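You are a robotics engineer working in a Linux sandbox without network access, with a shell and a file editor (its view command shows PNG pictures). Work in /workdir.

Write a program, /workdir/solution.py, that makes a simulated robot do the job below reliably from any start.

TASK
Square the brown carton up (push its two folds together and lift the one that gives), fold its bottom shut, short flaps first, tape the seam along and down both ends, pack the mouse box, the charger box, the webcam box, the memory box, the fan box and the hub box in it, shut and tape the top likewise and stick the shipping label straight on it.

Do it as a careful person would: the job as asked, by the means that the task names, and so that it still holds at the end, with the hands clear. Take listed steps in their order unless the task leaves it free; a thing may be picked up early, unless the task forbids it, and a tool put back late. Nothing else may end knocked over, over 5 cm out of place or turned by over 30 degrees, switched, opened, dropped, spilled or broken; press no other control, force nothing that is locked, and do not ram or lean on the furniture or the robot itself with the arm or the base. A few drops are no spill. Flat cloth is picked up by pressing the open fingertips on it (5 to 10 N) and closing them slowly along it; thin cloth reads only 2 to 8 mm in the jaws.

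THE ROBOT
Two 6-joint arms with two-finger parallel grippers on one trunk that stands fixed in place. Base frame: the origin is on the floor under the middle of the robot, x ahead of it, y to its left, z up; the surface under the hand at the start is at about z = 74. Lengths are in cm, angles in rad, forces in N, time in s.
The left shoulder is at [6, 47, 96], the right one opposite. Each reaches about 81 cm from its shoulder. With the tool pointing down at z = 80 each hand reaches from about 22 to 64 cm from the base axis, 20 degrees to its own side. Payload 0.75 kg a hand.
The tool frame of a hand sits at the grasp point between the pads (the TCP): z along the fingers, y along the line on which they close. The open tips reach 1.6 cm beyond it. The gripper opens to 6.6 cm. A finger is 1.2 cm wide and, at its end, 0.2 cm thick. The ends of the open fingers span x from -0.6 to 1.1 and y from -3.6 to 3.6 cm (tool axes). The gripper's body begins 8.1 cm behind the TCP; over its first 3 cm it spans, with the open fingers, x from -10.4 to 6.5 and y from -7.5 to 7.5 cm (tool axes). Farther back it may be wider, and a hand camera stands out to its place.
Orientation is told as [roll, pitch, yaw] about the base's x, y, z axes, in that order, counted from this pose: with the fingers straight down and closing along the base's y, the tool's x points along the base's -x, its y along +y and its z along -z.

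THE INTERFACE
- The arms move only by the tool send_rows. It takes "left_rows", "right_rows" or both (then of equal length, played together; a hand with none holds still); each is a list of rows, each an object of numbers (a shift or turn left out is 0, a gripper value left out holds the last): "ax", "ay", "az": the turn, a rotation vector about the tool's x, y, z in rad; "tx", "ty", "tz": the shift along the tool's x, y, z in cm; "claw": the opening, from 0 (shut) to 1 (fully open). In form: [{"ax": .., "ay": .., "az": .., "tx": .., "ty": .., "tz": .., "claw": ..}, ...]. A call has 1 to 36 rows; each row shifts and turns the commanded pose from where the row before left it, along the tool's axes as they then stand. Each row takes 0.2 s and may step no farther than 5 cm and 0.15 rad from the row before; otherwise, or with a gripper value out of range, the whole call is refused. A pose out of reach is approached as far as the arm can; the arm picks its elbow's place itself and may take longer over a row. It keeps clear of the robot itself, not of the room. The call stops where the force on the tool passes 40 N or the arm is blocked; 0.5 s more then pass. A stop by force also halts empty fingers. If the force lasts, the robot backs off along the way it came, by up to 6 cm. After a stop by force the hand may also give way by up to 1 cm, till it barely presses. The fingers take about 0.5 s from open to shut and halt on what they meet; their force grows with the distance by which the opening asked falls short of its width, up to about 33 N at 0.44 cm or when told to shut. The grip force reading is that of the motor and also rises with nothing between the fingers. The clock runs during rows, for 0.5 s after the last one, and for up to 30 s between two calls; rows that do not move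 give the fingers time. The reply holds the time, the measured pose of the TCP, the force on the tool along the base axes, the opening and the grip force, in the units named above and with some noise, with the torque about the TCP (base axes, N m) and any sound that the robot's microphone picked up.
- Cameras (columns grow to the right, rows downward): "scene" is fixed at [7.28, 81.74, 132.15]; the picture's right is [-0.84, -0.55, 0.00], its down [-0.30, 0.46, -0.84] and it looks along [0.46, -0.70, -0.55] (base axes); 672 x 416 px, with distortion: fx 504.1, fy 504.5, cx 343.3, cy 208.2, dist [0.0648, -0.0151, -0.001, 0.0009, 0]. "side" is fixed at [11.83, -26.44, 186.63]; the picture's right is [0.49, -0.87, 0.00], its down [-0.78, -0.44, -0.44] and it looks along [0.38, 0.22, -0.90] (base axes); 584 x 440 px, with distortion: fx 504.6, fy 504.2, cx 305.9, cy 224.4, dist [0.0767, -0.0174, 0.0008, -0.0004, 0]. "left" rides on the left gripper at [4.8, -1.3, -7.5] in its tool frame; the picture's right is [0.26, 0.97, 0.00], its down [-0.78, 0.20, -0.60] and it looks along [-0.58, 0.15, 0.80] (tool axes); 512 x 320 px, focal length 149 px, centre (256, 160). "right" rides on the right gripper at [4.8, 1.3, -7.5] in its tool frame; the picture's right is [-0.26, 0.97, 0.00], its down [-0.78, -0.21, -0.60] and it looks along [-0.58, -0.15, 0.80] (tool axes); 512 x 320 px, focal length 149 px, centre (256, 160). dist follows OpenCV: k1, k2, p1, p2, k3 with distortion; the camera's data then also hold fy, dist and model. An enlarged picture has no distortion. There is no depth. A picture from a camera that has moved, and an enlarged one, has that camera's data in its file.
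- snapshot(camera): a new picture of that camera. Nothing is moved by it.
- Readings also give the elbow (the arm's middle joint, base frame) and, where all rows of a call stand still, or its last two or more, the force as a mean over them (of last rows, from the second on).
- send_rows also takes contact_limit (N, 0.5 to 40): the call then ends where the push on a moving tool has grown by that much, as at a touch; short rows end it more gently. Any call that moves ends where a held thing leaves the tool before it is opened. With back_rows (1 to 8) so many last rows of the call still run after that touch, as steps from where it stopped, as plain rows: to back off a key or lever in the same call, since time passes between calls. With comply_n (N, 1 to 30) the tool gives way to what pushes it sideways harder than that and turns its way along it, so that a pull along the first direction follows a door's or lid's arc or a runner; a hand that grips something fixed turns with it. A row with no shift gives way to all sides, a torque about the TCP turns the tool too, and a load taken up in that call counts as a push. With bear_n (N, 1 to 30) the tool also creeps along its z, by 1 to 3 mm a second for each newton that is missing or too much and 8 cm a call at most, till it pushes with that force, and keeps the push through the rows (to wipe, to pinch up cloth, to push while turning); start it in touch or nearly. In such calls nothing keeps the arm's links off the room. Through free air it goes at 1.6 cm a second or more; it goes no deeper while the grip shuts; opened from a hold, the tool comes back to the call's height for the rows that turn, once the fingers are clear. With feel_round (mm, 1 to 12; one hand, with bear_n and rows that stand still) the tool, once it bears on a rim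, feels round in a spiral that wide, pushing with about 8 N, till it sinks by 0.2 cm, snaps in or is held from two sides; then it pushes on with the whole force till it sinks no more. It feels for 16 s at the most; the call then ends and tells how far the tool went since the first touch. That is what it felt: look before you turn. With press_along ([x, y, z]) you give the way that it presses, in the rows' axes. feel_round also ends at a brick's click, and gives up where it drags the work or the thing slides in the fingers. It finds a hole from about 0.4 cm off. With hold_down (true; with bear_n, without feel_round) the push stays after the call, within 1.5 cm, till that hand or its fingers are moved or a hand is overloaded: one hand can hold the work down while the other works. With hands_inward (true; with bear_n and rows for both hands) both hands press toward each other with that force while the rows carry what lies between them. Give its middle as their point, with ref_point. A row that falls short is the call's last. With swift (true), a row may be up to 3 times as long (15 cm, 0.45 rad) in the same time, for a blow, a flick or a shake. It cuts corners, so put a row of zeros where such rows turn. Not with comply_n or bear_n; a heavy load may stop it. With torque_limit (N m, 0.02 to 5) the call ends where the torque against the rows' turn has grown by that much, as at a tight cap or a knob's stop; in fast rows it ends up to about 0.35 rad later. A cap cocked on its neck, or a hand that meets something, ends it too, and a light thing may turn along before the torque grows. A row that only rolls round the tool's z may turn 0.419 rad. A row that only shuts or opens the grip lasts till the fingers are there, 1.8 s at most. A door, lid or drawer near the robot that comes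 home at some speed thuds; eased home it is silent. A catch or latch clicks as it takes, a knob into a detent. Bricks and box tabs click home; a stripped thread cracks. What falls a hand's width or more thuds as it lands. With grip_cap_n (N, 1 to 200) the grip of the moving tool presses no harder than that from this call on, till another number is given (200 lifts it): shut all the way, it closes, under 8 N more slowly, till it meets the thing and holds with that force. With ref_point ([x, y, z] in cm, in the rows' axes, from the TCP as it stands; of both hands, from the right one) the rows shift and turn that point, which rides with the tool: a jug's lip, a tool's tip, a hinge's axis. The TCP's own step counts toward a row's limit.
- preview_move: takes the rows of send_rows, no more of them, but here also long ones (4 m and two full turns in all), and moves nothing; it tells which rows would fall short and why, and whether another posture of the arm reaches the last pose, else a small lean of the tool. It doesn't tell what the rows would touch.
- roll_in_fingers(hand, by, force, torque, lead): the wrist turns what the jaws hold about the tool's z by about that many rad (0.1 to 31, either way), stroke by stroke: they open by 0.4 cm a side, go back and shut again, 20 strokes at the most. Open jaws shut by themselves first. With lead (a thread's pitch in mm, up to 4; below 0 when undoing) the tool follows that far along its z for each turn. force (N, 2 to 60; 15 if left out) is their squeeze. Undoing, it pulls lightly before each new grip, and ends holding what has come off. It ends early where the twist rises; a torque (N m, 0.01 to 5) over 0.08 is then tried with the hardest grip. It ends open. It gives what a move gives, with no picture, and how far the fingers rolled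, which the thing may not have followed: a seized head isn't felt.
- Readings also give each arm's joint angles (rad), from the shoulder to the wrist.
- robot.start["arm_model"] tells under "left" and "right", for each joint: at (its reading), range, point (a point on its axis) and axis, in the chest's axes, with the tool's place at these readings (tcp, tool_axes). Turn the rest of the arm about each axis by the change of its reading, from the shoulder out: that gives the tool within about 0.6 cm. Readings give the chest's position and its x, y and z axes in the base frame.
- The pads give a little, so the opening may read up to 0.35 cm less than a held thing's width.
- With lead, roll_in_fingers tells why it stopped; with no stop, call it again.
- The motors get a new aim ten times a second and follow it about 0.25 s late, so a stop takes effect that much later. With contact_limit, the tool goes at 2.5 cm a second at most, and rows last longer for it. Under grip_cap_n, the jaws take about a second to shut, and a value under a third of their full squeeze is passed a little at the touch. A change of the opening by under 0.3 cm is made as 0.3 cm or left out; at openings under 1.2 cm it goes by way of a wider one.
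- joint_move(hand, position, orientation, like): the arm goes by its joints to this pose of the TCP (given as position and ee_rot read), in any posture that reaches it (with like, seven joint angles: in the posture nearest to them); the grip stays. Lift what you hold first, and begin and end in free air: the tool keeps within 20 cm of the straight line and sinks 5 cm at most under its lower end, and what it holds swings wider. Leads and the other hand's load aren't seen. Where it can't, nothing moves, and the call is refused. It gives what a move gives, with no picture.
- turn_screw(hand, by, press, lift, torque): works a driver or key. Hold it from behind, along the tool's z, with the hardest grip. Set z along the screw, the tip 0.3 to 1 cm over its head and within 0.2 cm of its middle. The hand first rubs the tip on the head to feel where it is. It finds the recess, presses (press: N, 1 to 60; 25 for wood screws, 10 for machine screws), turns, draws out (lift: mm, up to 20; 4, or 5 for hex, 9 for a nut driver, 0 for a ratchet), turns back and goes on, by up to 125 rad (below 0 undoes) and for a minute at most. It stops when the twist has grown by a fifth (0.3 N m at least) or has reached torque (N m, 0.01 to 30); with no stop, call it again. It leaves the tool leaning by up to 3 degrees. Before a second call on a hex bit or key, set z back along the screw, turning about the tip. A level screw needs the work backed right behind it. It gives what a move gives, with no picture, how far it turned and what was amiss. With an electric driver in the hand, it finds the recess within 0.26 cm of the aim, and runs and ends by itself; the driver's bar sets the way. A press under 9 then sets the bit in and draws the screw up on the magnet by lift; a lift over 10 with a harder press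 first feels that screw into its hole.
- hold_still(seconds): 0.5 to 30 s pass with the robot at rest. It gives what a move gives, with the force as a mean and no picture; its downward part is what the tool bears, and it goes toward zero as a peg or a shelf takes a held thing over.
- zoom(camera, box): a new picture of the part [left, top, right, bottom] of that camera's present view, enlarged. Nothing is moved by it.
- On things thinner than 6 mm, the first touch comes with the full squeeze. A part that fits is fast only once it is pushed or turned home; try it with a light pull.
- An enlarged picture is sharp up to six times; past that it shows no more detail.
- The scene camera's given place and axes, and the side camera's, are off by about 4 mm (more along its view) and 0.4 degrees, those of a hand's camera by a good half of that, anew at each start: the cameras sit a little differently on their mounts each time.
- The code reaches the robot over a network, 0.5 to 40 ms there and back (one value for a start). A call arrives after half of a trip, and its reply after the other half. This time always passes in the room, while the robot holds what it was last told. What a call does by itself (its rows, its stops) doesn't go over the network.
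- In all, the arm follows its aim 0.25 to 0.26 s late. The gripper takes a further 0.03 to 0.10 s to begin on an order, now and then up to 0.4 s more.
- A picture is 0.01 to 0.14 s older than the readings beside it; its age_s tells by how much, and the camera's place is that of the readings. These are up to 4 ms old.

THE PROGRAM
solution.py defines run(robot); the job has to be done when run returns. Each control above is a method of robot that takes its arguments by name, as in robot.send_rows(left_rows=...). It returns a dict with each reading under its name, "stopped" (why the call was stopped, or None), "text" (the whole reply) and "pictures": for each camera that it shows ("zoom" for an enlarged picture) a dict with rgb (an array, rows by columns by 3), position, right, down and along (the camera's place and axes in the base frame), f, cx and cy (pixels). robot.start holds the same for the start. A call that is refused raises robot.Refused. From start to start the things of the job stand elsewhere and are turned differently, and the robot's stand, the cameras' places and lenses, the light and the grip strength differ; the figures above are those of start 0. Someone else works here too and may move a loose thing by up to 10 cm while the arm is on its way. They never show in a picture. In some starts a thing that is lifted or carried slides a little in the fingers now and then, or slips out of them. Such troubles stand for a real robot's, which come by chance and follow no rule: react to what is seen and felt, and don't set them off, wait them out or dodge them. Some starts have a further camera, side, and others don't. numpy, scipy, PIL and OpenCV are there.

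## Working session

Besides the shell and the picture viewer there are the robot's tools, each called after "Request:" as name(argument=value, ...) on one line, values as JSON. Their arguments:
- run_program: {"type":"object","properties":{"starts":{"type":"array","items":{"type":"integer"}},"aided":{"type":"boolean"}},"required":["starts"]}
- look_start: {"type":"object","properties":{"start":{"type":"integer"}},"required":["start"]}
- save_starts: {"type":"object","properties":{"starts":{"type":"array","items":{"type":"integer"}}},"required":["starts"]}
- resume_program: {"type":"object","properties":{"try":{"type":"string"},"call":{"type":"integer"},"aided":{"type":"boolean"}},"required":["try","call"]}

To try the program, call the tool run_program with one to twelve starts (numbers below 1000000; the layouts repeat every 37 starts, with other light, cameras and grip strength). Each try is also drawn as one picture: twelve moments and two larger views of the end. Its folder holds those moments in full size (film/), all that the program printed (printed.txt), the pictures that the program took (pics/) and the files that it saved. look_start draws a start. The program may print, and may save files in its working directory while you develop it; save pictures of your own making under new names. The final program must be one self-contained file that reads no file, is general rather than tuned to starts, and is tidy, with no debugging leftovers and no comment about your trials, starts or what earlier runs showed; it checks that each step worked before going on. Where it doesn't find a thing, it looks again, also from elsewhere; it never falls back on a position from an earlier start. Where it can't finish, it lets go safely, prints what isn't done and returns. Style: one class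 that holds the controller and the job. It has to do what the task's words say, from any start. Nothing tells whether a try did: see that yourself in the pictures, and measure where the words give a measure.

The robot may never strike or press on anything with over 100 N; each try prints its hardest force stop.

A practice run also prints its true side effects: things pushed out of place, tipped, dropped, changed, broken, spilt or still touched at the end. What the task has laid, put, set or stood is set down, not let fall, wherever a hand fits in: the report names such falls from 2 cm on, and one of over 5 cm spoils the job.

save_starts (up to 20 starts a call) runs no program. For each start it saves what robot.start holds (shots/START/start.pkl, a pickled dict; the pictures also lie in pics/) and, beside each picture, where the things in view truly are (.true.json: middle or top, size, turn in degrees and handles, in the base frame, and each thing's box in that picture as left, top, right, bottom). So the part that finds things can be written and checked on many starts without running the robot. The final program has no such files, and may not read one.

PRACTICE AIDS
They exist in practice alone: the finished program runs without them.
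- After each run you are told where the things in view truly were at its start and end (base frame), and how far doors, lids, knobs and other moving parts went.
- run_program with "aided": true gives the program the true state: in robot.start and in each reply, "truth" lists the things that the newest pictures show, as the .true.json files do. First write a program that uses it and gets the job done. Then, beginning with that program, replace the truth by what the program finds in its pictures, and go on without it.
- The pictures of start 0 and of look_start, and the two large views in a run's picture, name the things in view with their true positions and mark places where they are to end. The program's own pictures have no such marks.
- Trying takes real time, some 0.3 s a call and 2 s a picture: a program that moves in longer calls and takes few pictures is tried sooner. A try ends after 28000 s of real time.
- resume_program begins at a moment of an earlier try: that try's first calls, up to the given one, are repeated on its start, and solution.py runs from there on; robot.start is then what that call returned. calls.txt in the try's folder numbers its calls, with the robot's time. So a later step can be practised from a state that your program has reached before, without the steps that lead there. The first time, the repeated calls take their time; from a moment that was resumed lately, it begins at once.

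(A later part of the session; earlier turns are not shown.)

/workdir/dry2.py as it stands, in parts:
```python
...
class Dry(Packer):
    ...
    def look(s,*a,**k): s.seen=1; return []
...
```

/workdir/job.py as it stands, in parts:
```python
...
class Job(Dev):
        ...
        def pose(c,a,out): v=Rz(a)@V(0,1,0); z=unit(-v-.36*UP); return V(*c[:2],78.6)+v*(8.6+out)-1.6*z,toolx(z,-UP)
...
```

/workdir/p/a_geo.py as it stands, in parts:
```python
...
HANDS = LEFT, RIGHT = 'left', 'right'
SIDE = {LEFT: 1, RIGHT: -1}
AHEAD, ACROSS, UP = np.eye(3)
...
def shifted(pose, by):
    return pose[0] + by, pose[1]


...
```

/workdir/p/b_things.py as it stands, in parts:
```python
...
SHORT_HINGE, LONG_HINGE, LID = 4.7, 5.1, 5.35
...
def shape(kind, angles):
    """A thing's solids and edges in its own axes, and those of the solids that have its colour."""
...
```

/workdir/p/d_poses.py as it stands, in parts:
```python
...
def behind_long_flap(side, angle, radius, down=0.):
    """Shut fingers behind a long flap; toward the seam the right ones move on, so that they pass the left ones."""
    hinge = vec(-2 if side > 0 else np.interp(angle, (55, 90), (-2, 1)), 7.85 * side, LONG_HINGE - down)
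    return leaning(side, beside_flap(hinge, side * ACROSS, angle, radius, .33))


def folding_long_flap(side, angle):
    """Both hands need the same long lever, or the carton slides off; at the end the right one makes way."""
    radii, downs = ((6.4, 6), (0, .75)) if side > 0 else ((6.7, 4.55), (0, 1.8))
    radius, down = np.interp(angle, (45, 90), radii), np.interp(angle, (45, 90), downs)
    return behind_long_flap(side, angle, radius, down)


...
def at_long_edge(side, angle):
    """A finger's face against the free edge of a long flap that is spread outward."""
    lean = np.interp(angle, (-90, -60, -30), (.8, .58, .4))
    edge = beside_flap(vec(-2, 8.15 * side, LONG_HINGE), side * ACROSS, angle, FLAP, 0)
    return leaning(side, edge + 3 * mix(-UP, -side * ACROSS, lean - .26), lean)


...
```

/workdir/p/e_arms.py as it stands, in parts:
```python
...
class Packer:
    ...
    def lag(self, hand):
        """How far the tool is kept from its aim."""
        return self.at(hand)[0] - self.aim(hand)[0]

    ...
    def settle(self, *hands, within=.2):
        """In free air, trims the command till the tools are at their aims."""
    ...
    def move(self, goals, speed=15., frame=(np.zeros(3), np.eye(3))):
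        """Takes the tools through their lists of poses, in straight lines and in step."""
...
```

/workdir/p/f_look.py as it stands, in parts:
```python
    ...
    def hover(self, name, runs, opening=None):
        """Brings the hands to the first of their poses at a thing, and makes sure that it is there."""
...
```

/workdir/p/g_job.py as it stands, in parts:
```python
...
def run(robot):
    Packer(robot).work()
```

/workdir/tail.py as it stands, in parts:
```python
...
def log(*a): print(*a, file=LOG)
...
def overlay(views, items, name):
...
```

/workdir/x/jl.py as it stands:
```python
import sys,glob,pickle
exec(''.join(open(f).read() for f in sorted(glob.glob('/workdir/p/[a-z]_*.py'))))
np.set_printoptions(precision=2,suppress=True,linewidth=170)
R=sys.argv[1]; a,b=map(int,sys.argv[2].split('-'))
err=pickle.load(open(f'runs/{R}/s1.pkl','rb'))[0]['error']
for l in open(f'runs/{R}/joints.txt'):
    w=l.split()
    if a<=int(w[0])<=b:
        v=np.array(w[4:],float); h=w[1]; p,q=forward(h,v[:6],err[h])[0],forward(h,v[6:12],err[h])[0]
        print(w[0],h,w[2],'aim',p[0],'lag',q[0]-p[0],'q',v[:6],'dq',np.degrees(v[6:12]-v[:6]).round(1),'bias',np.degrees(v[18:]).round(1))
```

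```bash
cd /workdir && for s in 333 325 331 334; do echo "== $s"; grep -A4 "STEP 16" runs/118_start$s/log.txt | cut -c1-260 | head -3; c=$(grep "STEP 16" runs/118_start$s/log.txt | sed 's/.*call \([0-9]*\).*/\1/'); python3 x/jl.py 118_start$s $((c+7))-$((c+17)); done
```

```text
== 333
STEP 16 shut and tape the top  call 788 t 1061 real 939
   794 spot carton crate [37.14 -5.89 79.2 ] yaw -0.2 [  0.  88.  88. -90. -91.] q0.90 c0.58 moved 0.0 | err [0.01 0.16 0.  ] -0.2 bab=90 bat=-89 baw=89 frb=90 frt=-91 let=88 rib=90 rit=88 riw=91 | hover:1271 close_long_flaps:1784 tape_seam:2047
   806 spot carton crate [37.96 -5.41 79.2 ] yaw 0.1 [ 1. 90. 90. 90. 90.] q0.90 c0.58 moved 0.9 | err [-0.05  0.04  0.  ] 0.1 bab=90 bat=78 baw=89 frb=90 frt=78 let=89 rit=89 riw=91 | check_seam:1798 close_long_flaps:1794 tape_seam:2047
795 left move aim [35.22 12.97 82.84] lag [-0.41 -0.16  0.29] q [-0.61  0.42  2.1  -1.41  0.63  0.62] dq [-0.7 -0.8  0.8 -1.  -0.6  0.6] bias [ 0.  0. -0. -0.  0.  0.]
795 right move aim [ 35.07 -24.74  82.84] lag [ 0.11  0.29 -0.25] q [ 0.25  0.31  2.3   1.31  0.81 -0.79] dq [ 0.4  0.8 -0.4  0.8 -0.  -0.7] bias [-0. -0. -0. -0.  0. -0.]
796 left settle aim [35.22 12.97 82.84] lag [-0.11  0.16 -0.21] q [-0.61  0.42  2.1  -1.41  0.63  0.62] dq [ 0.1  0.2  0.   0.7  0.2 -0.7] bias [ 0.5  0.8 -0.6  0.8  0.4 -0.5]
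796 right settle aim [ 35.07 -24.74  82.84] lag [-0.18 -0.15 -0.43] q [ 0.25  0.31  2.3   1.31  0.81 -0.79] dq [-0.   0.5  0.2 -0.2 -0.3  0.4] bias [-0.3 -0.3  0.4 -0.6  0.   0.6]
797 left settle aim [35.22 12.97 82.84] lag [ 0.18 -0.13  0.05] q [-0.61  0.42  2.1  -1.41  0.63  0.62] dq [ 0.   0.2 -0.4 -0.2  0.1  0.2] bias [ 0.5  1.2 -0.6  0.3  0.4  0.1]
797 right settle aim [ 35.07 -24.74  82.84] lag [0.05 0.05 0.24] q [ 0.25  0.31  2.3   1.31  0.81 -0.79] dq [-0.1 -0.3  0.2  0.6  0.2 -0.7] bias [-0.3 -0.8  0.5 -0.6  0.1  0.4]
798 left settle aim [35.22 12.97 82.84] lag [ 0.01 -0.01 -0.12] q [-0.61  0.42  2.1  -1.41  0.63  0.62] dq [-0.   0.2 -0.1  0.  -0.1  0.1] bias [ 0.5  1.  -0.5  0.3  0.3 -0. ]
798 right settle aim [ 35.07 -24.74  82.84] lag [-0.11 -0.    0.03] q [ 0.25  0.31  2.3   1.31  0.81 -0.79] dq [ 0.2 -0.3  0.2 -0.3 -0.3  0.1] bias [-0.4 -1.   0.4 -1.   0.   0.9]
800 left move aim [35.16 -2.69 84.74] lag [-0.26 -0.38  0.61] q [-0.86  0.64  1.71 -1.65  0.58  0.56] dq [-0.6 -0.6 -0.  -0.4 -0.4  0. ] bias [ 0.  0. -0.  0.  0. -0.]
800 right move aim [ 38.13 -10.54  83.69] lag [-0.16  1.14  1.66] q [ 0.54  0.52  2.    1.65  0.81 -0.78] dq [ 0.9 -1.  -0.6  1.5  1.4 -0.3] bias [-0. -0.  0. -0.  0.  0.]
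801 left move aim [35.14 -5.89 85.79] lag [-0.12  0.25  0.38] q [-0.9   0.67  1.59 -1.55  0.54  0.41] dq [-0.  -0.9  1.1 -0.8 -0.3  0.5] bias [ 0.  0. -0.  0.  0. -0.]
802 left move aim [35.14 -5.89 83.19] lag [ 0.15 -0.76  3.43] q [-0.9   0.73  1.59 -1.64  0.54  0.51] dq [-0.2 -3.  -0.2 -0.9  0.4 -1.5] bias [ 0.  0. -0.  0.  0. -0.]
802 right move aim [ 38.12 -12.09  87.49] lag [-0.24  0.21 -0.29] q [ 0.5   0.4   2.03  1.54  0.83 -0.66] dq [ 0.3  0.5 -0.   0.5  0.3 -0.6] bias [-0. -0.  0. -0.  0.  0.]
803 right move aim [ 38.08 -22.59  93.49] lag [ 0.07  0.47 -0.46] q [ 0.22  0.16  2.15  1.27  1.04 -0.56] dq [ 0.6  1.3 -0.6  0.5  0.  -0.3] bias [-0. -0.  0. -0.  0.  0.]
== 325
STEP 16 shut and tape the top  call 724 t 1024 real 903
   730 spot carton crate [37.98 -5.84 79.2 ] yaw -0.5 [  0.  86.  87. -89. -90.] q0.89 c0.64 moved 0.0 | err [0.01 0.11 0.  ] -0.5 bab=90 bat=-90 baw=88 frb=90 frt=-91 let=87 lew=92 rit=89 riw=92 | hover:1271 close_long_flaps:1784 tape_seam:2047
   742 spot carton crate [38.81 -5.14 79.2 ] yaw 0.1 [ 1. 90. 90. 90. 90.] q0.79 c0.55 moved 1.1 | err [-0.08  0.01  0.  ] 0.1 bab=90 bat=77 baw=88 frb=90 frt=77 let=89 rit=89 riw=92 | check_seam:1798 close_long_flaps:1794 tape_seam:2047
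731 left move aim [36.14 13.03 82.84] lag [ 0.05 -0.    0.66] q [-0.58  0.45  2.04 -1.35  0.69  0.61] dq [-0.  -1.  -0.2  1.7  0.1 -2.1] bias [-0.  0. -0.  0.  0.  0.]
731 right move aim [ 35.82 -24.68  82.84] lag [ 0.2   0.27 -0.42] q [ 0.24  0.32  2.29  1.36  0.77 -0.87] dq [ 0.4  1.  -0.1  1.9 -0.6 -1.8] bias [-0.  0.  0. -0.  0. -0.]
732 left settle aim [36.14 13.03 82.84] lag [-0.08 -0.04 -0.22] q [-0.58  0.45  2.04 -1.35  0.69  0.61] dq [-0.2  0.2  0.2 -0.8 -0.3  0.2] bias [-0.   1.   0.2 -1.7  0.   1.7]
732 right settle aim [ 35.82 -24.68  82.84] lag [-0.14  0.06 -0.35] q [ 0.24  0.32  2.29  1.36  0.77 -0.87] dq [ 0.2  0.6  0.2  0.6 -0.2 -0.1] bias [-0.3 -0.5  0.1 -1.6  0.4  1.6]
733 left settle aim [36.14 13.03 82.84] lag [ 0.02 -0.05 -0.1 ] q [-0.58  0.45  2.04 -1.35  0.69  0.61] dq [ 0.1  0.3 -0.3  0.1  0.3 -0.1] bias [ 0.   1.4  0.2 -1.   0.1  1.6]
733 right settle aim [ 35.82 -24.68  82.84] lag [-0.23 -0.04 -0.06] q [ 0.24  0.32  2.29  1.36  0.77 -0.87] dq [-0.  -0.   0.2 -0.4  0.2  0.3] bias [-0.5 -1.   0.2 -2.2  0.6  1.6]
734 right settle aim [ 35.82 -24.68  82.84] lag [ 0.08 -0.03  0.04] q [ 0.24  0.32  2.29  1.36  0.77 -0.87] dq [-0.  -0.1 -0.   0.  -0.2  0.1] bias [-0.5 -1.   0.1 -2.   0.6  1.4]
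736 left move aim [36.   -2.63 84.74] lag [ 0.13 -0.21  0.88] q [-0.83  0.66  1.66 -1.59  0.64  0.55] dq [-0.2 -0.9 -0.  -0.2 -0.4 -0.6] bias [ 0.  0.  0. -0.  0.  0.]
736 right move aim [ 38.94 -10.5   83.69] lag [-0.03  1.25  1.67] q [ 0.52  0.53  1.99  1.68  0.77 -0.86] dq [ 1.1 -1.  -0.8  1.9  1.  -0.5] bias [-0. -0.  0. -0.  0.  0.]
737 left move aim [35.98 -5.83 85.79] lag [ 0.29 -0.09  0.63] q [-0.88  0.7   1.54 -1.5   0.6   0.4 ] dq [ 0.1 -0.4 -0.4  0.7 -0.1 -1.3] bias [ 0.  0.  0. -0.  0.  0.]
738 left move aim [35.98 -5.83 83.19] lag [ 0.69 -0.74  3.67] q [-0.88  0.75  1.54 -1.58  0.6   0.49] dq [ 0.  -3.  -0.9  0.7 -0.1 -3.5] bias [ 0.  0.  0. -0.  0.  0.]
738 right move aim [ 38.93 -12.05  87.49] lag [-0.1   0.29 -0.37] q [ 0.49  0.41  2.02  1.57  0.8  -0.74] dq [ 0.4  0.6  0.1  1.4 -0.3 -1.2] bias [-0. -0.  0. -0.  0.  0.]
739 right move aim [ 38.84 -22.55  93.49] lag [-0.23  0.38 -0.33] q [ 0.21  0.17  2.14  1.31  1.01 -0.63] dq [ 0.7  0.2  0.7  1.2 -0.9 -0.9] bias [-0. -0.  0. -0.  0.  0.]
== 331
STEP 16 shut and tape the top  call 721 t 1016 real 889
   727 spot carton crate [37.3 -5.7 79.2] yaw -0.2 [  0.  88.  89. -89. -90.] q0.92 c0.65 moved 0.0 | err [-0.03  0.15  0.  ] -0.2 bab=90 bat=-88 baw=90 frb=90 frt=-90 let=88 rib=90 rit=89 riw=90 | hover:1271 close_long_flaps:1784 tape_seam:2047
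   738 spot carton crate [37.77 -5.42 79.2 ] yaw 0.1 [ 1. 90. 90. 90. 90.] q0.90 c0.53 moved 0.5 | err [0.02 0.03 0.  ] 0.1 bab=90 bat=83 baw=90 frb=90 frt=83 let=89 rit=89 riw=90 | check_seam:1798 close_long_flaps:1794 tape_seam:2047
728 left move aim [35.37 13.16 82.84] lag [-0.07 -0.17 -0.01] q [-0.56  0.43  2.07 -1.45  0.69  0.58] dq [-0.   0.3 -0.4  0.3  0.6 -0.2] bias [-0. -0.  0. -0. -0.  0.]
728 right move aim [ 35.23 -24.55  82.84] lag [ 0.23 -0.09 -0.13] q [ 0.3   0.32  2.29  1.24  0.8  -0.78] dq [-0.2  0.3 -0.1  0.3 -0.3 -0.2] bias [ 0.  0.  0. -0.  0.  0.]
729 right settle aim [ 35.23 -24.55  82.84] lag [-0.13 -0.05 -0.29] q [ 0.3   0.32  2.29  1.24  0.8  -0.78] dq [ 0.1  0.4 -0.  -0.3 -0.1 -0. ] bias [ 0.1  0.2  0.1 -0.2  0.1  0.1]
730 right settle aim [ 35.23 -24.55  82.84] lag [-0.02  0.16 -0.02] q [ 0.3   0.32  2.29  1.24  0.8  -0.78] dq [ 0.1  0.3  0.   0.9  0.3 -0.4] bias [ 0.1 -0.2  0.1 -0.   0.2  0.1]
732 left move aim [35.31 -2.5  84.74] lag [ 0.15 -0.15  0.65] q [-0.82  0.64  1.69 -1.69  0.64  0.52] dq [ 0.1 -0.4 -0.3  0.2  0.3 -0.6] bias [-0. -0.  0. -0. -0.  0.]
732 right move aim [ 38.28 -10.35  83.69] lag [0.11 0.91 1.59] q [ 0.57  0.54  1.98  1.57  0.81 -0.77] dq [ 0.7 -1.1 -0.8  0.7  0.8  0.5] bias [ 0. -0.  0. -0.  0.  0.]
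733 left move aim [35.3  -5.7  85.79] lag [0.05 0.04 0.23] q [-0.86  0.68  1.57 -1.6   0.6   0.37] dq [ 0.1 -0.3  0.2 -0.6  0.1  0.3] bias [-0. -0.  0. -0. -0.  0.]
734 left move aim [35.3  -5.7  83.19] lag [ 0.17 -0.61  2.79] q [-0.86  0.74  1.57 -1.68  0.61  0.47] dq [-0.  -2.3 -0.3 -0.3  0.8 -1.6] bias [-0. -0.  0. -0. -0.  0.]
734 right move aim [ 38.28 -11.9   87.49] lag [ 0.15 -0.05 -0.4 ] q [ 0.54  0.42  2.01  1.46  0.83 -0.65] dq [-0.2  0.7 -0.2  0.4  0.1 -0.8] bias [ 0. -0.  0. -0.  0.  0.]
735 right move aim [ 38.24 -22.4   93.49] lag [ 0.13  0.06 -0.42] q [ 0.26  0.17  2.14  1.19  1.04 -0.55] dq [ 0.1  0.7 -0.   0.5 -0.4 -0.4] bias [ 0. -0.  0. -0.  0.  0.]
== 334
STEP 16 shut and tape the top  call 735 t 1020 real 882
   741 spot carton crate [37.78 -6.   79.2 ] yaw 0.2 [  0.  87.  89. -89. -90.] q0.94 c0.69 moved 0.0 | err [-0.09 -0.25  0.  ] 0.2 bab=90 bat=-89 baw=90 frb=90 frt=-90 let=88 rib=90 rit=89 riw=90 | hover:1271 close_long_flaps:1784 tape_seam:2047
   751 spot carton crate [38.19 -6.05 79.2 ] yaw 0.1 [ 0. 90. 90. 90. 90.] q0.92 c0.57 moved 0.4 | err [-0.02 -0.2   0.  ] 0.1 bat=88 baw=90 frb=90 frt=90 let=90 rit=90 riw=90 | check_seam:1798 close_long_flaps:1794 tape_seam:2047
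742 left move aim [35.72 12.85 82.84] lag [-0.03 -0.1   0.48] q [-0.59  0.43  2.08 -1.39  0.65  0.66] dq [-0.1 -0.7  0.1  0.2  0.  -0.4] bias [-0.  0. -0. -0. -0.  0.]
742 right move aim [ 35.85 -24.86  82.84] lag [0.02 0.1  0.1 ] q [ 0.27  0.33  2.27  1.27  0.8  -0.76] dq [ 0.1 -0.1 -0.   0.1  0.   0.1] bias [-0.  0. -0.  0.  0. -0.]
743 left settle aim [35.72 12.85 82.84] lag [ 0.06 -0.03  0.  ] q [-0.59  0.43  2.08 -1.39  0.65  0.66] dq [-0.   0.1 -0.3  0.6  0.  -0.6] bias [ 0.   0.7  0.2 -0.2 -0.   0.4]
745 left move aim [35.77 -2.81 84.74] lag [ 0.32 -0.3   0.88] q [-0.84  0.65  1.69 -1.63  0.6   0.6 ] dq [ 0.  -0.5 -0.7  0.6 -0.  -1.2] bias [ 0.  0.  0. -0. -0.  0.]
745 right move aim [ 38.8  -10.64  83.69] lag [-0.04  0.76  1.69] q [ 0.55  0.54  1.97  1.59  0.8  -0.74] dq [ 0.6 -1.5 -0.2  1.   0.9  0.3] bias [-0.  0. -0.  0.  0. -0.]
746 left move aim [35.78 -6.01 85.79] lag [ 0.26 -0.07  0.62] q [-0.88  0.68  1.57 -1.53  0.57  0.44] dq [ 0.2 -0.4 -0.5  0.8  0.4 -1. ] bias [ 0.  0.  0. -0. -0.  0.]
747 left move aim [35.78 -6.01 83.19] lag [ 0.32 -0.6   2.08] q [-0.88  0.74  1.57 -1.62  0.57  0.54] dq [-0.  -1.5 -0.8  0.   0.3 -1.1] bias [ 0.  0.  0. -0. -0.  0.]
747 right move aim [ 38.81 -12.19  87.49] lag [-0.09  0.08 -0.04] q [ 0.52  0.43  2.    1.48  0.82 -0.63] dq [ 0.1  0.1  0.1  0.5  0.2 -0.3] bias [-0.  0. -0.  0.  0. -0.]
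748 right move aim [ 38.84 -22.69  93.49] lag [0.12 0.32 0.01] q [ 0.24  0.19  2.12  1.23  1.03 -0.53] dq [ 0.4  0.3 -0.3  0.4 -0.3  0.5] bias [-0.  0. -0.  0.  0. -0.]
```

```bash
cd /workdir && grep -n "film" -B1 -A8 build dev_*.py p/*dev* 2>/dev/null | head -80; ls; cat /tmp/dry.txt
```

```text
__pycache__
an1.py
an1b.py
an2.py
an3.py
an4.py
an5.py
build
cal.py
cal2.py
cal3.py
camerr.py
des2.py
design.py
dev.py
dry.py
dry2.py
dryall
gg.py
grasp.py
job.py
joints.txt
kin.py
lay.py
lays.py
lg
lib0.py
ln
log.txt
m.py
mkx.py
mont.py
off.py
ortho.py
p
pic.py
pics
px
reach.py
runs
s_flap.py
s_tape.py
s_turn.py
shots
sl
sm
solution.py
st
start0
sub.py
t1.py
t2.py
t_cal.py
t_col.py
t_sur.py
t_tab.py
tail.py
tl
tm
tr.py
tr2.py
v
ver.py
x
```

```bash
cd /workdir && cat build; grep -n "film" -A10 tail.py | head -60; ls x
```

```text
#!/usr/bin/env python3
"""./build [final] [run=069_start4 from=3] [to=5] [keep=1] [stop=N] [pre=code]"""
import sys,glob,pickle,re
src=''.join(open(f).read().rstrip('\n')+'\n\n\n' for f in sorted(glob.glob('/workdir/p/[a-z]_*.py')))
src=re.sub(r'\n\n\n(    # -----)',r'\n\n\1',src).rstrip('\n')+'\n'
O={}
for a in sys.argv[1:]:
    k,_,v=a.partition('='); O[k]=int(v) if v.isdigit() else v
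if 'final' not in O:
    if 'run' in O:
        O['state']='/workdir/runs/%s/s%d.pkl'%(O['run'],O['from']); print('resume',O['run'],'call',pickle.load(open(O['state'],'rb'))[1])
    if 'tries' in O: src=re.sub(r'RETRIES = \d+','RETRIES = %d'%O['tries'],src)
    src+=open('/workdir/tail.py').read()+'OPT = %r\n'%O
compile(src,'solution.py','exec'); open('/workdir/solution.py','w').write(src)
103:            if OPT.get('film') and s.robot.n >= OPT['film'] and sys._getframe(1).f_code.co_name != 'settle':
104:                n = s.robot.n; overlay(Packer.look(s, np.mean([s.at(h)[0] for h in paths], 0), OPT.get('rad', 12)), [], 'f%04d_film' % n); s.robot.n = n
105-            if s.robot.n >= OPT.get('stop', 1e9): raise SystemExit
106-    def recover(s):
107-        if OPT.get('tries') == 0: raise SystemExit
108-        s.last = None
109-        log('RECOVER', s.robot.n)
110-        try: return super().recover()
111-        except Exception as e:
112-            dump(s, 'e%d.pkl' % s.robot.n); log('ERROR rec', s.robot.n, repr(e), ['%s:%d' % (x.name, x.lineno) for x in traceback.extract_tb(e.__traceback__)[1:] if x.name not in ('play', 'spot')]); raise
113-    def steps(s):
114-        def wrap_step(i, title, step):
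bo.py
bo.txt
bo2.py
c1.py
col.py
col2.py
cp.py
cs.py
d28.py
drag.py
dryall.txt
e1.py
e2.py
e3.py
e4.py
e5.py
ev.py
fd.py
fd2.py
final_097.py
fp.py
g0.py
g1.py
gg.py
guns.py
h2.py
h3.py
hc.py
hub.py
i1.py
inb.py
insp.py
j1.py
j2.py
j3.py
jam.py
jl.py
jm.py
knuck.py
lab.py
lags.py
lags2.py
lk.py
mc.py
mouse.py
mv.py
nudge.py
onend.py
p1.py
pin.py
piv.py
piv2.py
piv3.py
piv4.py
pr.py
q4.py
rat.py
rear.py
rear2.py
rear3.py
rec.py
rec0.py
rt.py
seam.py
tl.py
tol.py
tv.py
vt.py
wd.py
wrapl.py
```

```bash
cd /workdir && sed -n 1,140p tail.py; cat x/jam.py
```

```text
# ======================= DEV TAIL
import pickle, sys, time, traceback, re, os
np.set_printoptions(precision=2, suppress=True, linewidth=190)
LOG = open('log.txt', 'w', buffering=1)
JL = open('joints.txt', 'w', buffering=1)
def log(*a): print(*a, file=LOG)
def caller():
    f = sys._getframe(2); out = []
    while f and len(out) < 3:
        n = f.f_code.co_name
        if n not in ('move', 'play', 'find', 'spot', 'move_gun', 'wrapped', 'run', 'work', '<lambda>', 'call', 'attempt'): out.append('%s:%d' % (n, f.f_lineno))
        if n == 'wrapped': break
        f = f.f_back
    return ' '.join(out)
class Proxy:
    def __init__(s, r): s.r = r; s.n = 0; s.start = r.start; s.Refused = r.Refused; s.T = {}; s.t = 0; s.fresh = {}
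    def __getattr__(s, k):
        def call(**kw):
            try: out = getattr(s.r, k)(**kw)
            except s.Refused as e: log('  REFUSED', k, str(e)[:200]); raise
            s.n += 1; s.t = out.get('t', s.t)
            for t in out.get('truth') or []: s.T[t['name']] = t; s.fresh[t['name']] = s.n
            for l in out['text'].split('\n'):
                if 'heard' in l or 'out of reach' in l: log('   ', s.n, l[:160])
            if out.get('stopped'): log('  STOPPED', s.n, out['stopped'])
            return out
        return call
def truth_of(P, name, item):
    T = P.robot.T; ok = lambda n: n in T and P.robot.fresh[n] > P.robot.n - 6
    def d(c, yaw, per):
        return 'err %s %.1f' % (item.pose[0] - c, np.degrees(wrap(heading(item.pose[1][:, 0]) - np.radians(yaw), per)))
    if name in BOXES and ok(name + ' box'):
        t = T[name + ' box']; return d(t['centre'], t['yaw'], SQUARE) + ' tilt %s' % t.get('tilt')
    if name == 'gun' and ok('red tape gun'): t = T['red tape gun']; return d(t['centre'], t['yaw'], 2 * np.pi) + ' tilt %s' % t.get('tilt')
    if name in ('feeder', 'label') and ok('shipping label'): t = T['shipping label']; return d(t['centre'], t['yaw'], SQUARE)
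    if name == 'carton':
        s = ''
        if ok('brown carton'):
            t = T['brown carton']; s = 'T %s %s' % (t['centre'], t['yaw'])
            if item.kind == 'lying': s = d(t['centre'], t['yaw'], SQUARE)
            else:
                c = [compose(item.pose, (k * HALF_WIDTH * mix(ACROSS, AHEAD, item.angles[0]) + k * .15 * ACROSS, np.eye(3)))[0] for k in (1, -1)]
                c = min(c, key=lambda c: norm(c - t['centre'])); s = 'err %s %.1f' % (c - t['centre'], np.degrees(wrap(heading(item.pose[1][:, 0]) - np.radians(t['yaw']), SQUARE)))
        return s + ' ' + ' '.join('%s%s=%.0f' % (n.split()[2][0] + n.split()[2][1], n.split()[3][0], t['now']) for n, t in sorted(T.items()) if 'now' in t and 'carton' in n and ok(n))
    return ''
def overlay(views, items, name):
    ims = []
    for v in views[:8]:
        im = v.rgb[..., ::-1].copy()
        for it in items:
            e = world_edges(it); m = edge_marks(v, e, solids_of(it), .5)
            for a, b in project(v, e[m.index]) if m else (): cv2.line(im, tuple((a * 16).astype(int).tolist()), tuple(((a + .6 * (b - a)) * 16).astype(int).tolist()), (255, 0, 255), 1, cv2.LINE_AA, 4)
        ims.append(cv2.resize(im, (int(330 * im.shape[1] / im.shape[0]), 330), interpolation=cv2.INTER_AREA))
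    if ims: cv2.imwrite(name + '.jpg', np.hstack(ims))
def show(item): return '%s %s yaw %.1f%s' % (item.kind, item.pose[0], np.degrees(heading(item.pose[1][:, 0])), ' %s' % np.degrees(item.angles).round() if len(item.angles) else '')
def keep(views):
    return [SimpleNamespace(**{**vars(v), 'shades': None, 'rgb': cv2.imencode('.jpg', v.rgb, [1, 97])[1]}) for v in views]
def bare(it): return thing(it.kind, it.pose[0], 0, it.angles, it.pose[1])
def dump(s, f): pickle.dump(({**{k: v for k, v in vars(s).items() if k not in ('robot', 'last') and not callable(v)}, 'things': {n: bare(t) for n, t in s.things.items()}}, s.robot.n), open(f, 'wb'))
class Dev(Packer):
    def spot(s, name, item, views, *a, **k):
        global best_match
        real, got = best_match, []
        def spy(*a, **k): got.append(real(*a, **k)); return got[-1]
        best_match = spy
        try: m = super().spot(name, item, views, *a, **k)
        finally: best_match = real
        g = m or got[-1]; tag = 'f%04d_%s' % (s.robot.n, name)
        if g:
            log('  ', s.robot.n, 'spot' if m else 'MISS', name, show(g), 'q%.2f c%.2f' % (g.quality, getattr(g, 'colour', 0)), 'moved %.1f' % norm(g.pose[0] - item.pose[0]), '|', truth_of(s, name, g), '|', caller())
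            if len(views) < 9: overlay(views, [g], tag)
        else: log('  ', s.robot.n, 'NOTHING', name)
        if (len(views) < 9 or not m) and OPT.get('keep'): pickle.dump((name, bare(item), keep(views), a, s.solids(name), s.robot.T), open(tag + '.pkl', 'wb'))
        return m
    def look(s, *a, **k):
        s.last = super().look(*a, **k); return s.last
    def gauge(s, hand, *a, **k):
        name = s.arm[hand].held; before = s.arm[hand].grasp; it = s.things[name]; old = thing(it.kind, it.pose[0], 0, it.angles, it.pose[1])
        out = super().gauge(hand, *a, **k); g = s.arm[hand].grasp; tag = 'f%04d_held' % s.robot.n
        log('  ', s.robot.n, 'gauge', name, 'slid', before[1].T @ (g[0] - before[0]), np.degrees(turn_of(before[1].T @ g[1])).round(1), 'w %.2f' % s.width(hand), '|', truth_of(s, name, s.things[name]), '|', caller())
        overlay(s.last, [s.things[name]], tag)
        if OPT.get('keep'): pickle.dump((name, old, keep(s.last), a, s.solids(name), s.robot.T), open(tag + '.pkl', 'wb'))
        return out
    def check_tape(s):
        views = []; look = s.look
        s.look = lambda *a, **k: (views.append(look(*a, **k)), views[-1])[1]
        def tracer(frame, ev, arg):
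            if frame.f_code.co_name != 'check_tape': return None
            if ev == 'return' and 'excess' in frame.f_locals: log('   tape', frame.f_locals['excess'])
            return tracer
        sys.settrace(tracer)
        try: super().check_tape()
        finally:
            sys.settrace(None); del s.look
            if len(views) > 1: overlay(sum(views, []), [], 'f%04d_tape' % s.robot.n)
    def play(s, paths, *a, **k):
        try: return super().play(paths, *a, **k)
        finally:
            for h in paths: a = s.arm[h]; JL.write(' '.join([str(s.robot.n), h, sys._getframe(1).f_code.co_name, str(a.load)] + ['%.5f' % x for x in np.r_[a.wish, s.joints(h), a.way, a.bias]]) + '\n')
            if OPT.get('v', 1): log('    .', s.robot.n, 't%.0f' % s.robot.t, ' '.join('%s %s lag%s F%s w%.2f%s' % (h[0], s.at(h)[0].round(1), s.lag(h).round(1), np.round(s.reading[h + '_force']), s.width(h), ' T%.2f h%.1f' % (s.reading[h + '_torque'][1], s.roller_height()) if s.arm[h].held == 'gun' else '') for h in paths), caller())
            if OPT.get('film') and s.robot.n >= OPT['film'] and sys._getframe(1).f_code.co_name != 'settle':
                n = s.robot.n; overlay(Packer.look(s, np.mean([s.at(h)[0] for h in paths], 0), OPT.get('rad', 12)), [], 'f%04d_film' % n); s.robot.n = n
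            if s.robot.n >= OPT.get('stop', 1e9): raise SystemExit
    def recover(s):
        if OPT.get('tries') == 0: raise SystemExit
        s.last = None
        log('RECOVER', s.robot.n)
        try: return super().recover()
        except Exception as e:
            dump(s, 'e%d.pkl' % s.robot.n); log('ERROR rec', s.robot.n, repr(e), ['%s:%d' % (x.name, x.lineno) for x in traceback.extract_tb(e.__traceback__)[1:] if x.name not in ('play', 'spot')]); raise
    def steps(s):
        def wrap_step(i, title, step):
            def wrapped():
                s.last = None
                if i not in s.saved: dump(s, 's%d.pkl' % i)
                s.saved.append(i)
                log('STEP', i, title, 'wood_end %s y0 %.0f' % (s.wood_end, s.flat_place[0][1]) if i == 1 else '', 'call', s.robot.n, 't %.0f' % s.robot.t, 'real %.0f' % (time.time() - T0))
                try: return step()
                except Exception as e:
                    dump(s, 'e%d.pkl' % s.robot.n); log('ERROR', i, s.robot.n, repr(e), ['%s:%d' % (x.name, x.lineno) for x in traceback.extract_tb(e.__traceback__)[1:] if x.name not in ('play', 'spot')]); raise
            return title, wrapped
        return [wrap_step(i, *st) for i, st in enumerate(super().steps())][OPT.get('from', 0):OPT.get('to', 99)]
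T0 = time.time()
def run(robot):
    P = Proxy(robot)
    if 'state' in OPT:
        p = Dev.__new__(Dev); d, P.n = pickle.load(open(OPT['state'], 'rb')); p.gun_home = p.carton_home = None; vars(p).update(d); p.robot = P; p.resumed = True
    else:
        if OPT.get('noside'): P.start = {**P.start, 'pictures': {k: v for k, v in P.start['pictures'].items() if k != 'side'}}
        p = Dev(P)
    p.saved = []
    try:
        if 'pre' in OPT: exec(open('/workdir/x/%s.py' % OPT['pre']).read(), {**globals(), 's': p})
        p.work()
    except SystemExit: log('stopped as asked')
    except Exception as e: log('ABORT', traceback.format_exc()[-900:] if not isinstance(e, RuntimeError) else e)
    log('END call', P.n, 't %.0f' % P.t, 'real %.0f' % (time.time() - T0))
from off import *
import re
for d in sorted(glob.glob('runs/08[3-9]_*')+glob.glob('runs/09*')):
    L=open(d+'/log.txt').read(); m=re.search(r'STEP 5 .* call (\d+)',L)
    if not m: continue
    n=int(m.group(1)); fs=[f for f in sorted(glob.glob(d+'/f*_carton.pkl')) if int(f[-15:-11])>n][:2]
    s=''
    for f in fs:
        T=pickle.load(open(f,'rb'))[-1]
        g=lambda k:T.get('brown carton '+k,{}).get('now',np.nan)
        s+=' | wall %.1f short %.1f %.1f long %.1f %.1f'%(g('left wall'),g('left bottom flap'),g('right bottom flap'),g('back bottom flap'),g('front bottom flap'))
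    print(d[5:].ljust(12),s, 'ERR' if re.search(r'ERROR 5 .*close_long',L) else '')
print([k for k in T if 'carton' in k]); print(T['brown carton left bottom flap'], T['brown carton left wall'])
```

```bash
cd /workdir && cat > x/tent.py <<'E'
def T(tag):
    s.robot.snapshot(camera='side'); t=s.robot.T
    g=lambda k:t.get('brown carton '+k,{}).get('now',np.nan)
    log('   T',tag,s.robot.n,'long %.1f %.1f short %.1f %.1f wall %.1f'%(g('back top flap'),g('front top flap'),g('left top flap'),g('right top flap'),g('left wall')),t['brown carton']['centre'],t['brown carton']['yaw'],t['brown carton'].get('tilt'),' '.join('%s lag %s F %s'%(h[0],s.lag(h).round(1),np.round(s.reading[h+'_force'])) for h in HANDS))
def film(tag):
    overlay(s.look(s.things['carton'].pose[0]+LID*UP, 10), [], 'f_%s'%tag)
runs = {}
for hand, side in SIDE.items():
    runs[hand] = [shifted(at_long_edge(side, -90), 3 * side * ACROSS + rise * UP) for rise in (9, 0)]
    runs[hand] += [at_long_edge(side, angle) for angle in range(-90, 1, 15)]
    runs[hand] += [folding_long_flap(side, angle) for angle in (5, 15, 30, 45, 60, 75, 90)]
frame = s.hover('carton', runs, 0)
s.move({hand: run[1:2] for hand, run in runs.items()}, 10, frame)
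s.settle(*HANDS); T('start')
s.move({hand: run[2:-3] for hand, run in runs.items()}, 4.5, frame); T('45')
for k in (-3,-2,-1):
    s.move({hand: [run[k]] for hand, run in runs.items()}, 4.5, frame); T(k)
film('a')
s.move({LEFT: [behind_long_flap(1, 90, radius, -.3) for radius in (7.2, 9.2)]}, 3, frame); T('over')
film('b')
s.move({LEFT: [behind_long_flap(1, 90, 9.2, down) for down in (.3, 2.3)],
           RIGHT: [behind_long_flap(-1, 90, radius, down) for radius, down in ((4.3, -.6), (3, -2))]}, 3, frame); T('down')
film('c')
s.move({RIGHT: [behind_long_flap(-1, 90, -7.5, -8)]}, 15, frame); T('away')
film('d')
raise SystemExit
E
./build run=118_start333 from=16 v=0 pre=tent
```

```text
resume 118_start333 call 788
```

Request:
resume_program(try="118_start333", call=788, aided=true)

```text
start 333: the program ran to its end; ended at 1093 s after 34 calls; force stops 0; side effects: parcel back is still touched; parcel back top is still touched; parcel front top is still touched; picture: runs/120_start333/film.png
truly, at the start (base frame, cm): brown carton middle [39.1, 2.4, 74.2], turned -73.0 degrees; mouse box middle [54.9, 21.6, 75.9], turned -101.0 degrees; brown carton inside top [34.8, 1.1, 82.3], turned -73.0 degrees; charger box middle [32.4, 23.2, 75.7], turned 78.0 degrees; webcam box middle [65.2, -10.1, 76.3], turned -109.0 degrees; memory box middle [42.1, 21.8, 75.0], turned -161.0 degrees; fan box middle [36.3, 41.8, 75.2], turned 177.0 degrees; hub box middle [66.7, 40.3, 75.2], turned -7.0 degrees; shipping label middle [47.0, -50.6, 81.5], turned -83.0 degrees; brown carton front bottom flap middle [30.4, -0.2, 74.2], turned to 0.0 degrees (shut 90.0, open 0.0); brown carton back bottom flap middle [35.1, -15.5, 75.1], turned to 0.0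 degrees (shut 90.0, open 0.0); brown carton left bottom flap middle [29.9, 2.8, 74.8], turned to 0.0 degrees (shut 90.0, open 0.0); brown carton back wall middle [43.8, -12.8, 75.1], turned to 178.0 degrees (shut 90.0, open 0.0); brown carton left wall middle [38.2, 5.3, 74.8], turned to 2.0 degrees (shut 90.0, open 0.0); brown carton front top flap middle [47.8, 5.1, 74.2], turned to 0.0 degrees (shut 90.0, open 0.0); brown carton left top flap middle [46.6, 7.9, 74.8], turned to 0.0 degrees (shut 90.0, open 0.0)
truly, at the end (base frame, cm): brown carton middle [38.1, -13.5, 79.2], turned -179.0 degrees; mouse box middle [38.1, -8.5, 76.2], turned 0.0 degrees; brown carton inside top [38.0, -5.4, 74.8], turned -179.0 degrees; charger box middle [38.4, -7.9, 79.8], turned -180.0 degrees; memory box middle [31.8, -7.1, 75.7], turned 1.0 degrees; fan box middle [44.7, -9.2, 75.9], turned -179.0 degrees; hub box middle [44.5, -2.0, 75.9], turned 179.0 degrees; shipping label middle [47.0, -50.6, 81.5], turned -83.0 degrees; brown carton front top flap middle [38.1, -9.6, 85.2], turned to 77.7 degrees (shut 90.0, open 0.0); brown carton right top flap middle [31.0, -5.5, 84.0], turned to 89.2 degrees (shut 90.0, open 0.0); brown carton back top flap middle [38.2, -1.1, 85.2], turned to 77.2 degrees (shut 90.0, open 0.0); brown carton left top flap middle [45.3, -5.2, 84.0], turned to 89.2 degrees (shut 90.0, open 0.0); brown carton right wall middle [27.0, -5.5, 79.2], turned to 90.9 degrees (shut 90.0, open 0.0); brown carton back wall middle [38.2, 2.8, 79.2], turned to 89.1 degrees (shut 90.0, open 0.0); brown carton front bottom flap middle [38.1, -9.5, 74.2], turned to 90.0 degrees (shut 90.0, open 0.0); brown carton back bottom flap middle [38.2, -1.2, 74.2], turned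 to 90.0 degrees (shut 90.0, open 0.0)
truly, parts that move: brown carton front bottom flap turns from 90 (shut) to 0 (open) degrees: 0 at the start, -1.1 to 90.3 on the way, 90 at the end; brown carton back bottom flap turns from 90 (shut) to 0 (open) degrees: 0 at the start, -2.5 to 90.3 on the way, 90 at the end; brown carton left bottom flap turns from 90 (shut) to 0 (open) degrees: 0 at the start, 0 to 143.3 on the way, 89.7 at the end; brown carton back wall turns from 90 (shut) to 0 (open) degrees: 178 at the start, 45 to 178 on the way, 89.1 at the end; brown carton left wall turns from 90 (shut) to 0 (open) degrees: 2 at the start, 2 to 135 on the way, 90.9 at the end; brown carton front top flap turns from 90 (shut) to 0 (open) degrees: 0 at the start, -156 to 90.3 on the way, 77.7 at the end; brown carton left top flap turns from 90 (shut) to 0 (open) degrees: 0 at the start, 0 to 144.9 on the way, 89.2 at the end; brown carton back top flap turns from 90 (shut) to 0 (open) degrees: 0 at the start, -152.5 to 90.2 on the way, 77.2 at the end
```

```bash
cd /workdir && cut -c1-250 runs/120_start333/log.txt; python3 - <<'E'
import cv2,numpy as np
ims=[cv2.imread('runs/120_start333/f_%s.jpg'%k) for k in 'abcd']
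w=max(i.shape[1] for i in ims)
cv2.imwrite('v/m.png',np.vstack([np.pad(i,((0,0),(0,w-i.shape[1]),(0,0))) for i in ims]))
E
```

```text
   794 spot carton crate [37.14 -5.9  79.2 ] yaw -0.2 [  0.  88.  88. -90. -91.] q0.90 c0.61 moved 0.0 | err [0.01 0.15 0.  ] -0.2 bab=90 bat=-89 baw=89 frb=90 frt=-91 let=88 rib=90 rit=88 riw=91 | hover:1271 <module>:12 <module>:74
   T start 799 long -89.2 -91.3 short 87.9 88.4 wall nan [37.1, -14.2, 79.2] -180.0 90 l lag [ 0.2 -0.1  0.1] F [-2.  1. -2.] r lag [ 0.2 -0.   0.1] F [-2.  0.  1.]
   T 45 802 long 52.0 29.3 short 88.0 88.2 wall nan [37.2, -11.9, 79.2] 179.0 90 l lag [-0.3 -0.1  0.2] F [-4.  5.  2.] r lag [-0.1  0.1 -0. ] F [-4. -5.  3.]
   T -3 804 long 64.2 52.9 short 88.6 88.2 wall nan [37.2, -11.9, 79.2] 179.0 90 l lag [-0.3 -0.1  0.4] F [-4.  7.  4.] r lag [-0.2  0.5  0.2] F [-4. -4.  6.]
   T -2 806 long 75.8 76.0 short 89.1 89.1 wall nan [37.2, -12.0, 79.2] 179.0 90 l lag [-0.2 -0.1  0.6] F [-6. 12.  7.] r lag [-0.6  0.7  0.7] F [-10.  -6.  11.]
   T -1 808 long 90.2 90.3 short 90.2 90.2 wall nan [37.5, -12.2, 79.2] -180.0 90 l lag [-0.   0.1  0.6] F [-5. 13.  8.] r lag [-0.4  1.   1.6] F [-11.  -4.  17.]
   T over 812 long 80.3 90.3 short 90.2 90.2 wall nan [37.8, -12.4, 79.2] -179.0 90 l lag [-0.1  0.2  0.4] F [-8. 17.  8.] r lag [-0.1  0.9  1.6] F [-8. -6. 18.]
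   T down 816 long 77.4 77.8 short 89.2 89.2 wall nan [38.1, -13.5, 79.2] -179.0 90 l lag [ 0.2 -0.8  3.6] F [-8. 15. 24.] r lag [-0.2  0.3 -0.3] F [ 5.  3. -4.]
   T away 820 long 77.2 77.7 short 89.2 89.2 wall nan [38.1, -13.5, 79.2] -179.0 90 l lag [ 0.2 -0.8  3.5] F [-7. 15. 25.] r lag [-0.   0.4 -0.3] F [ 5.  1. -3.]
stopped as asked
END call 822 t 1093 real 479
```

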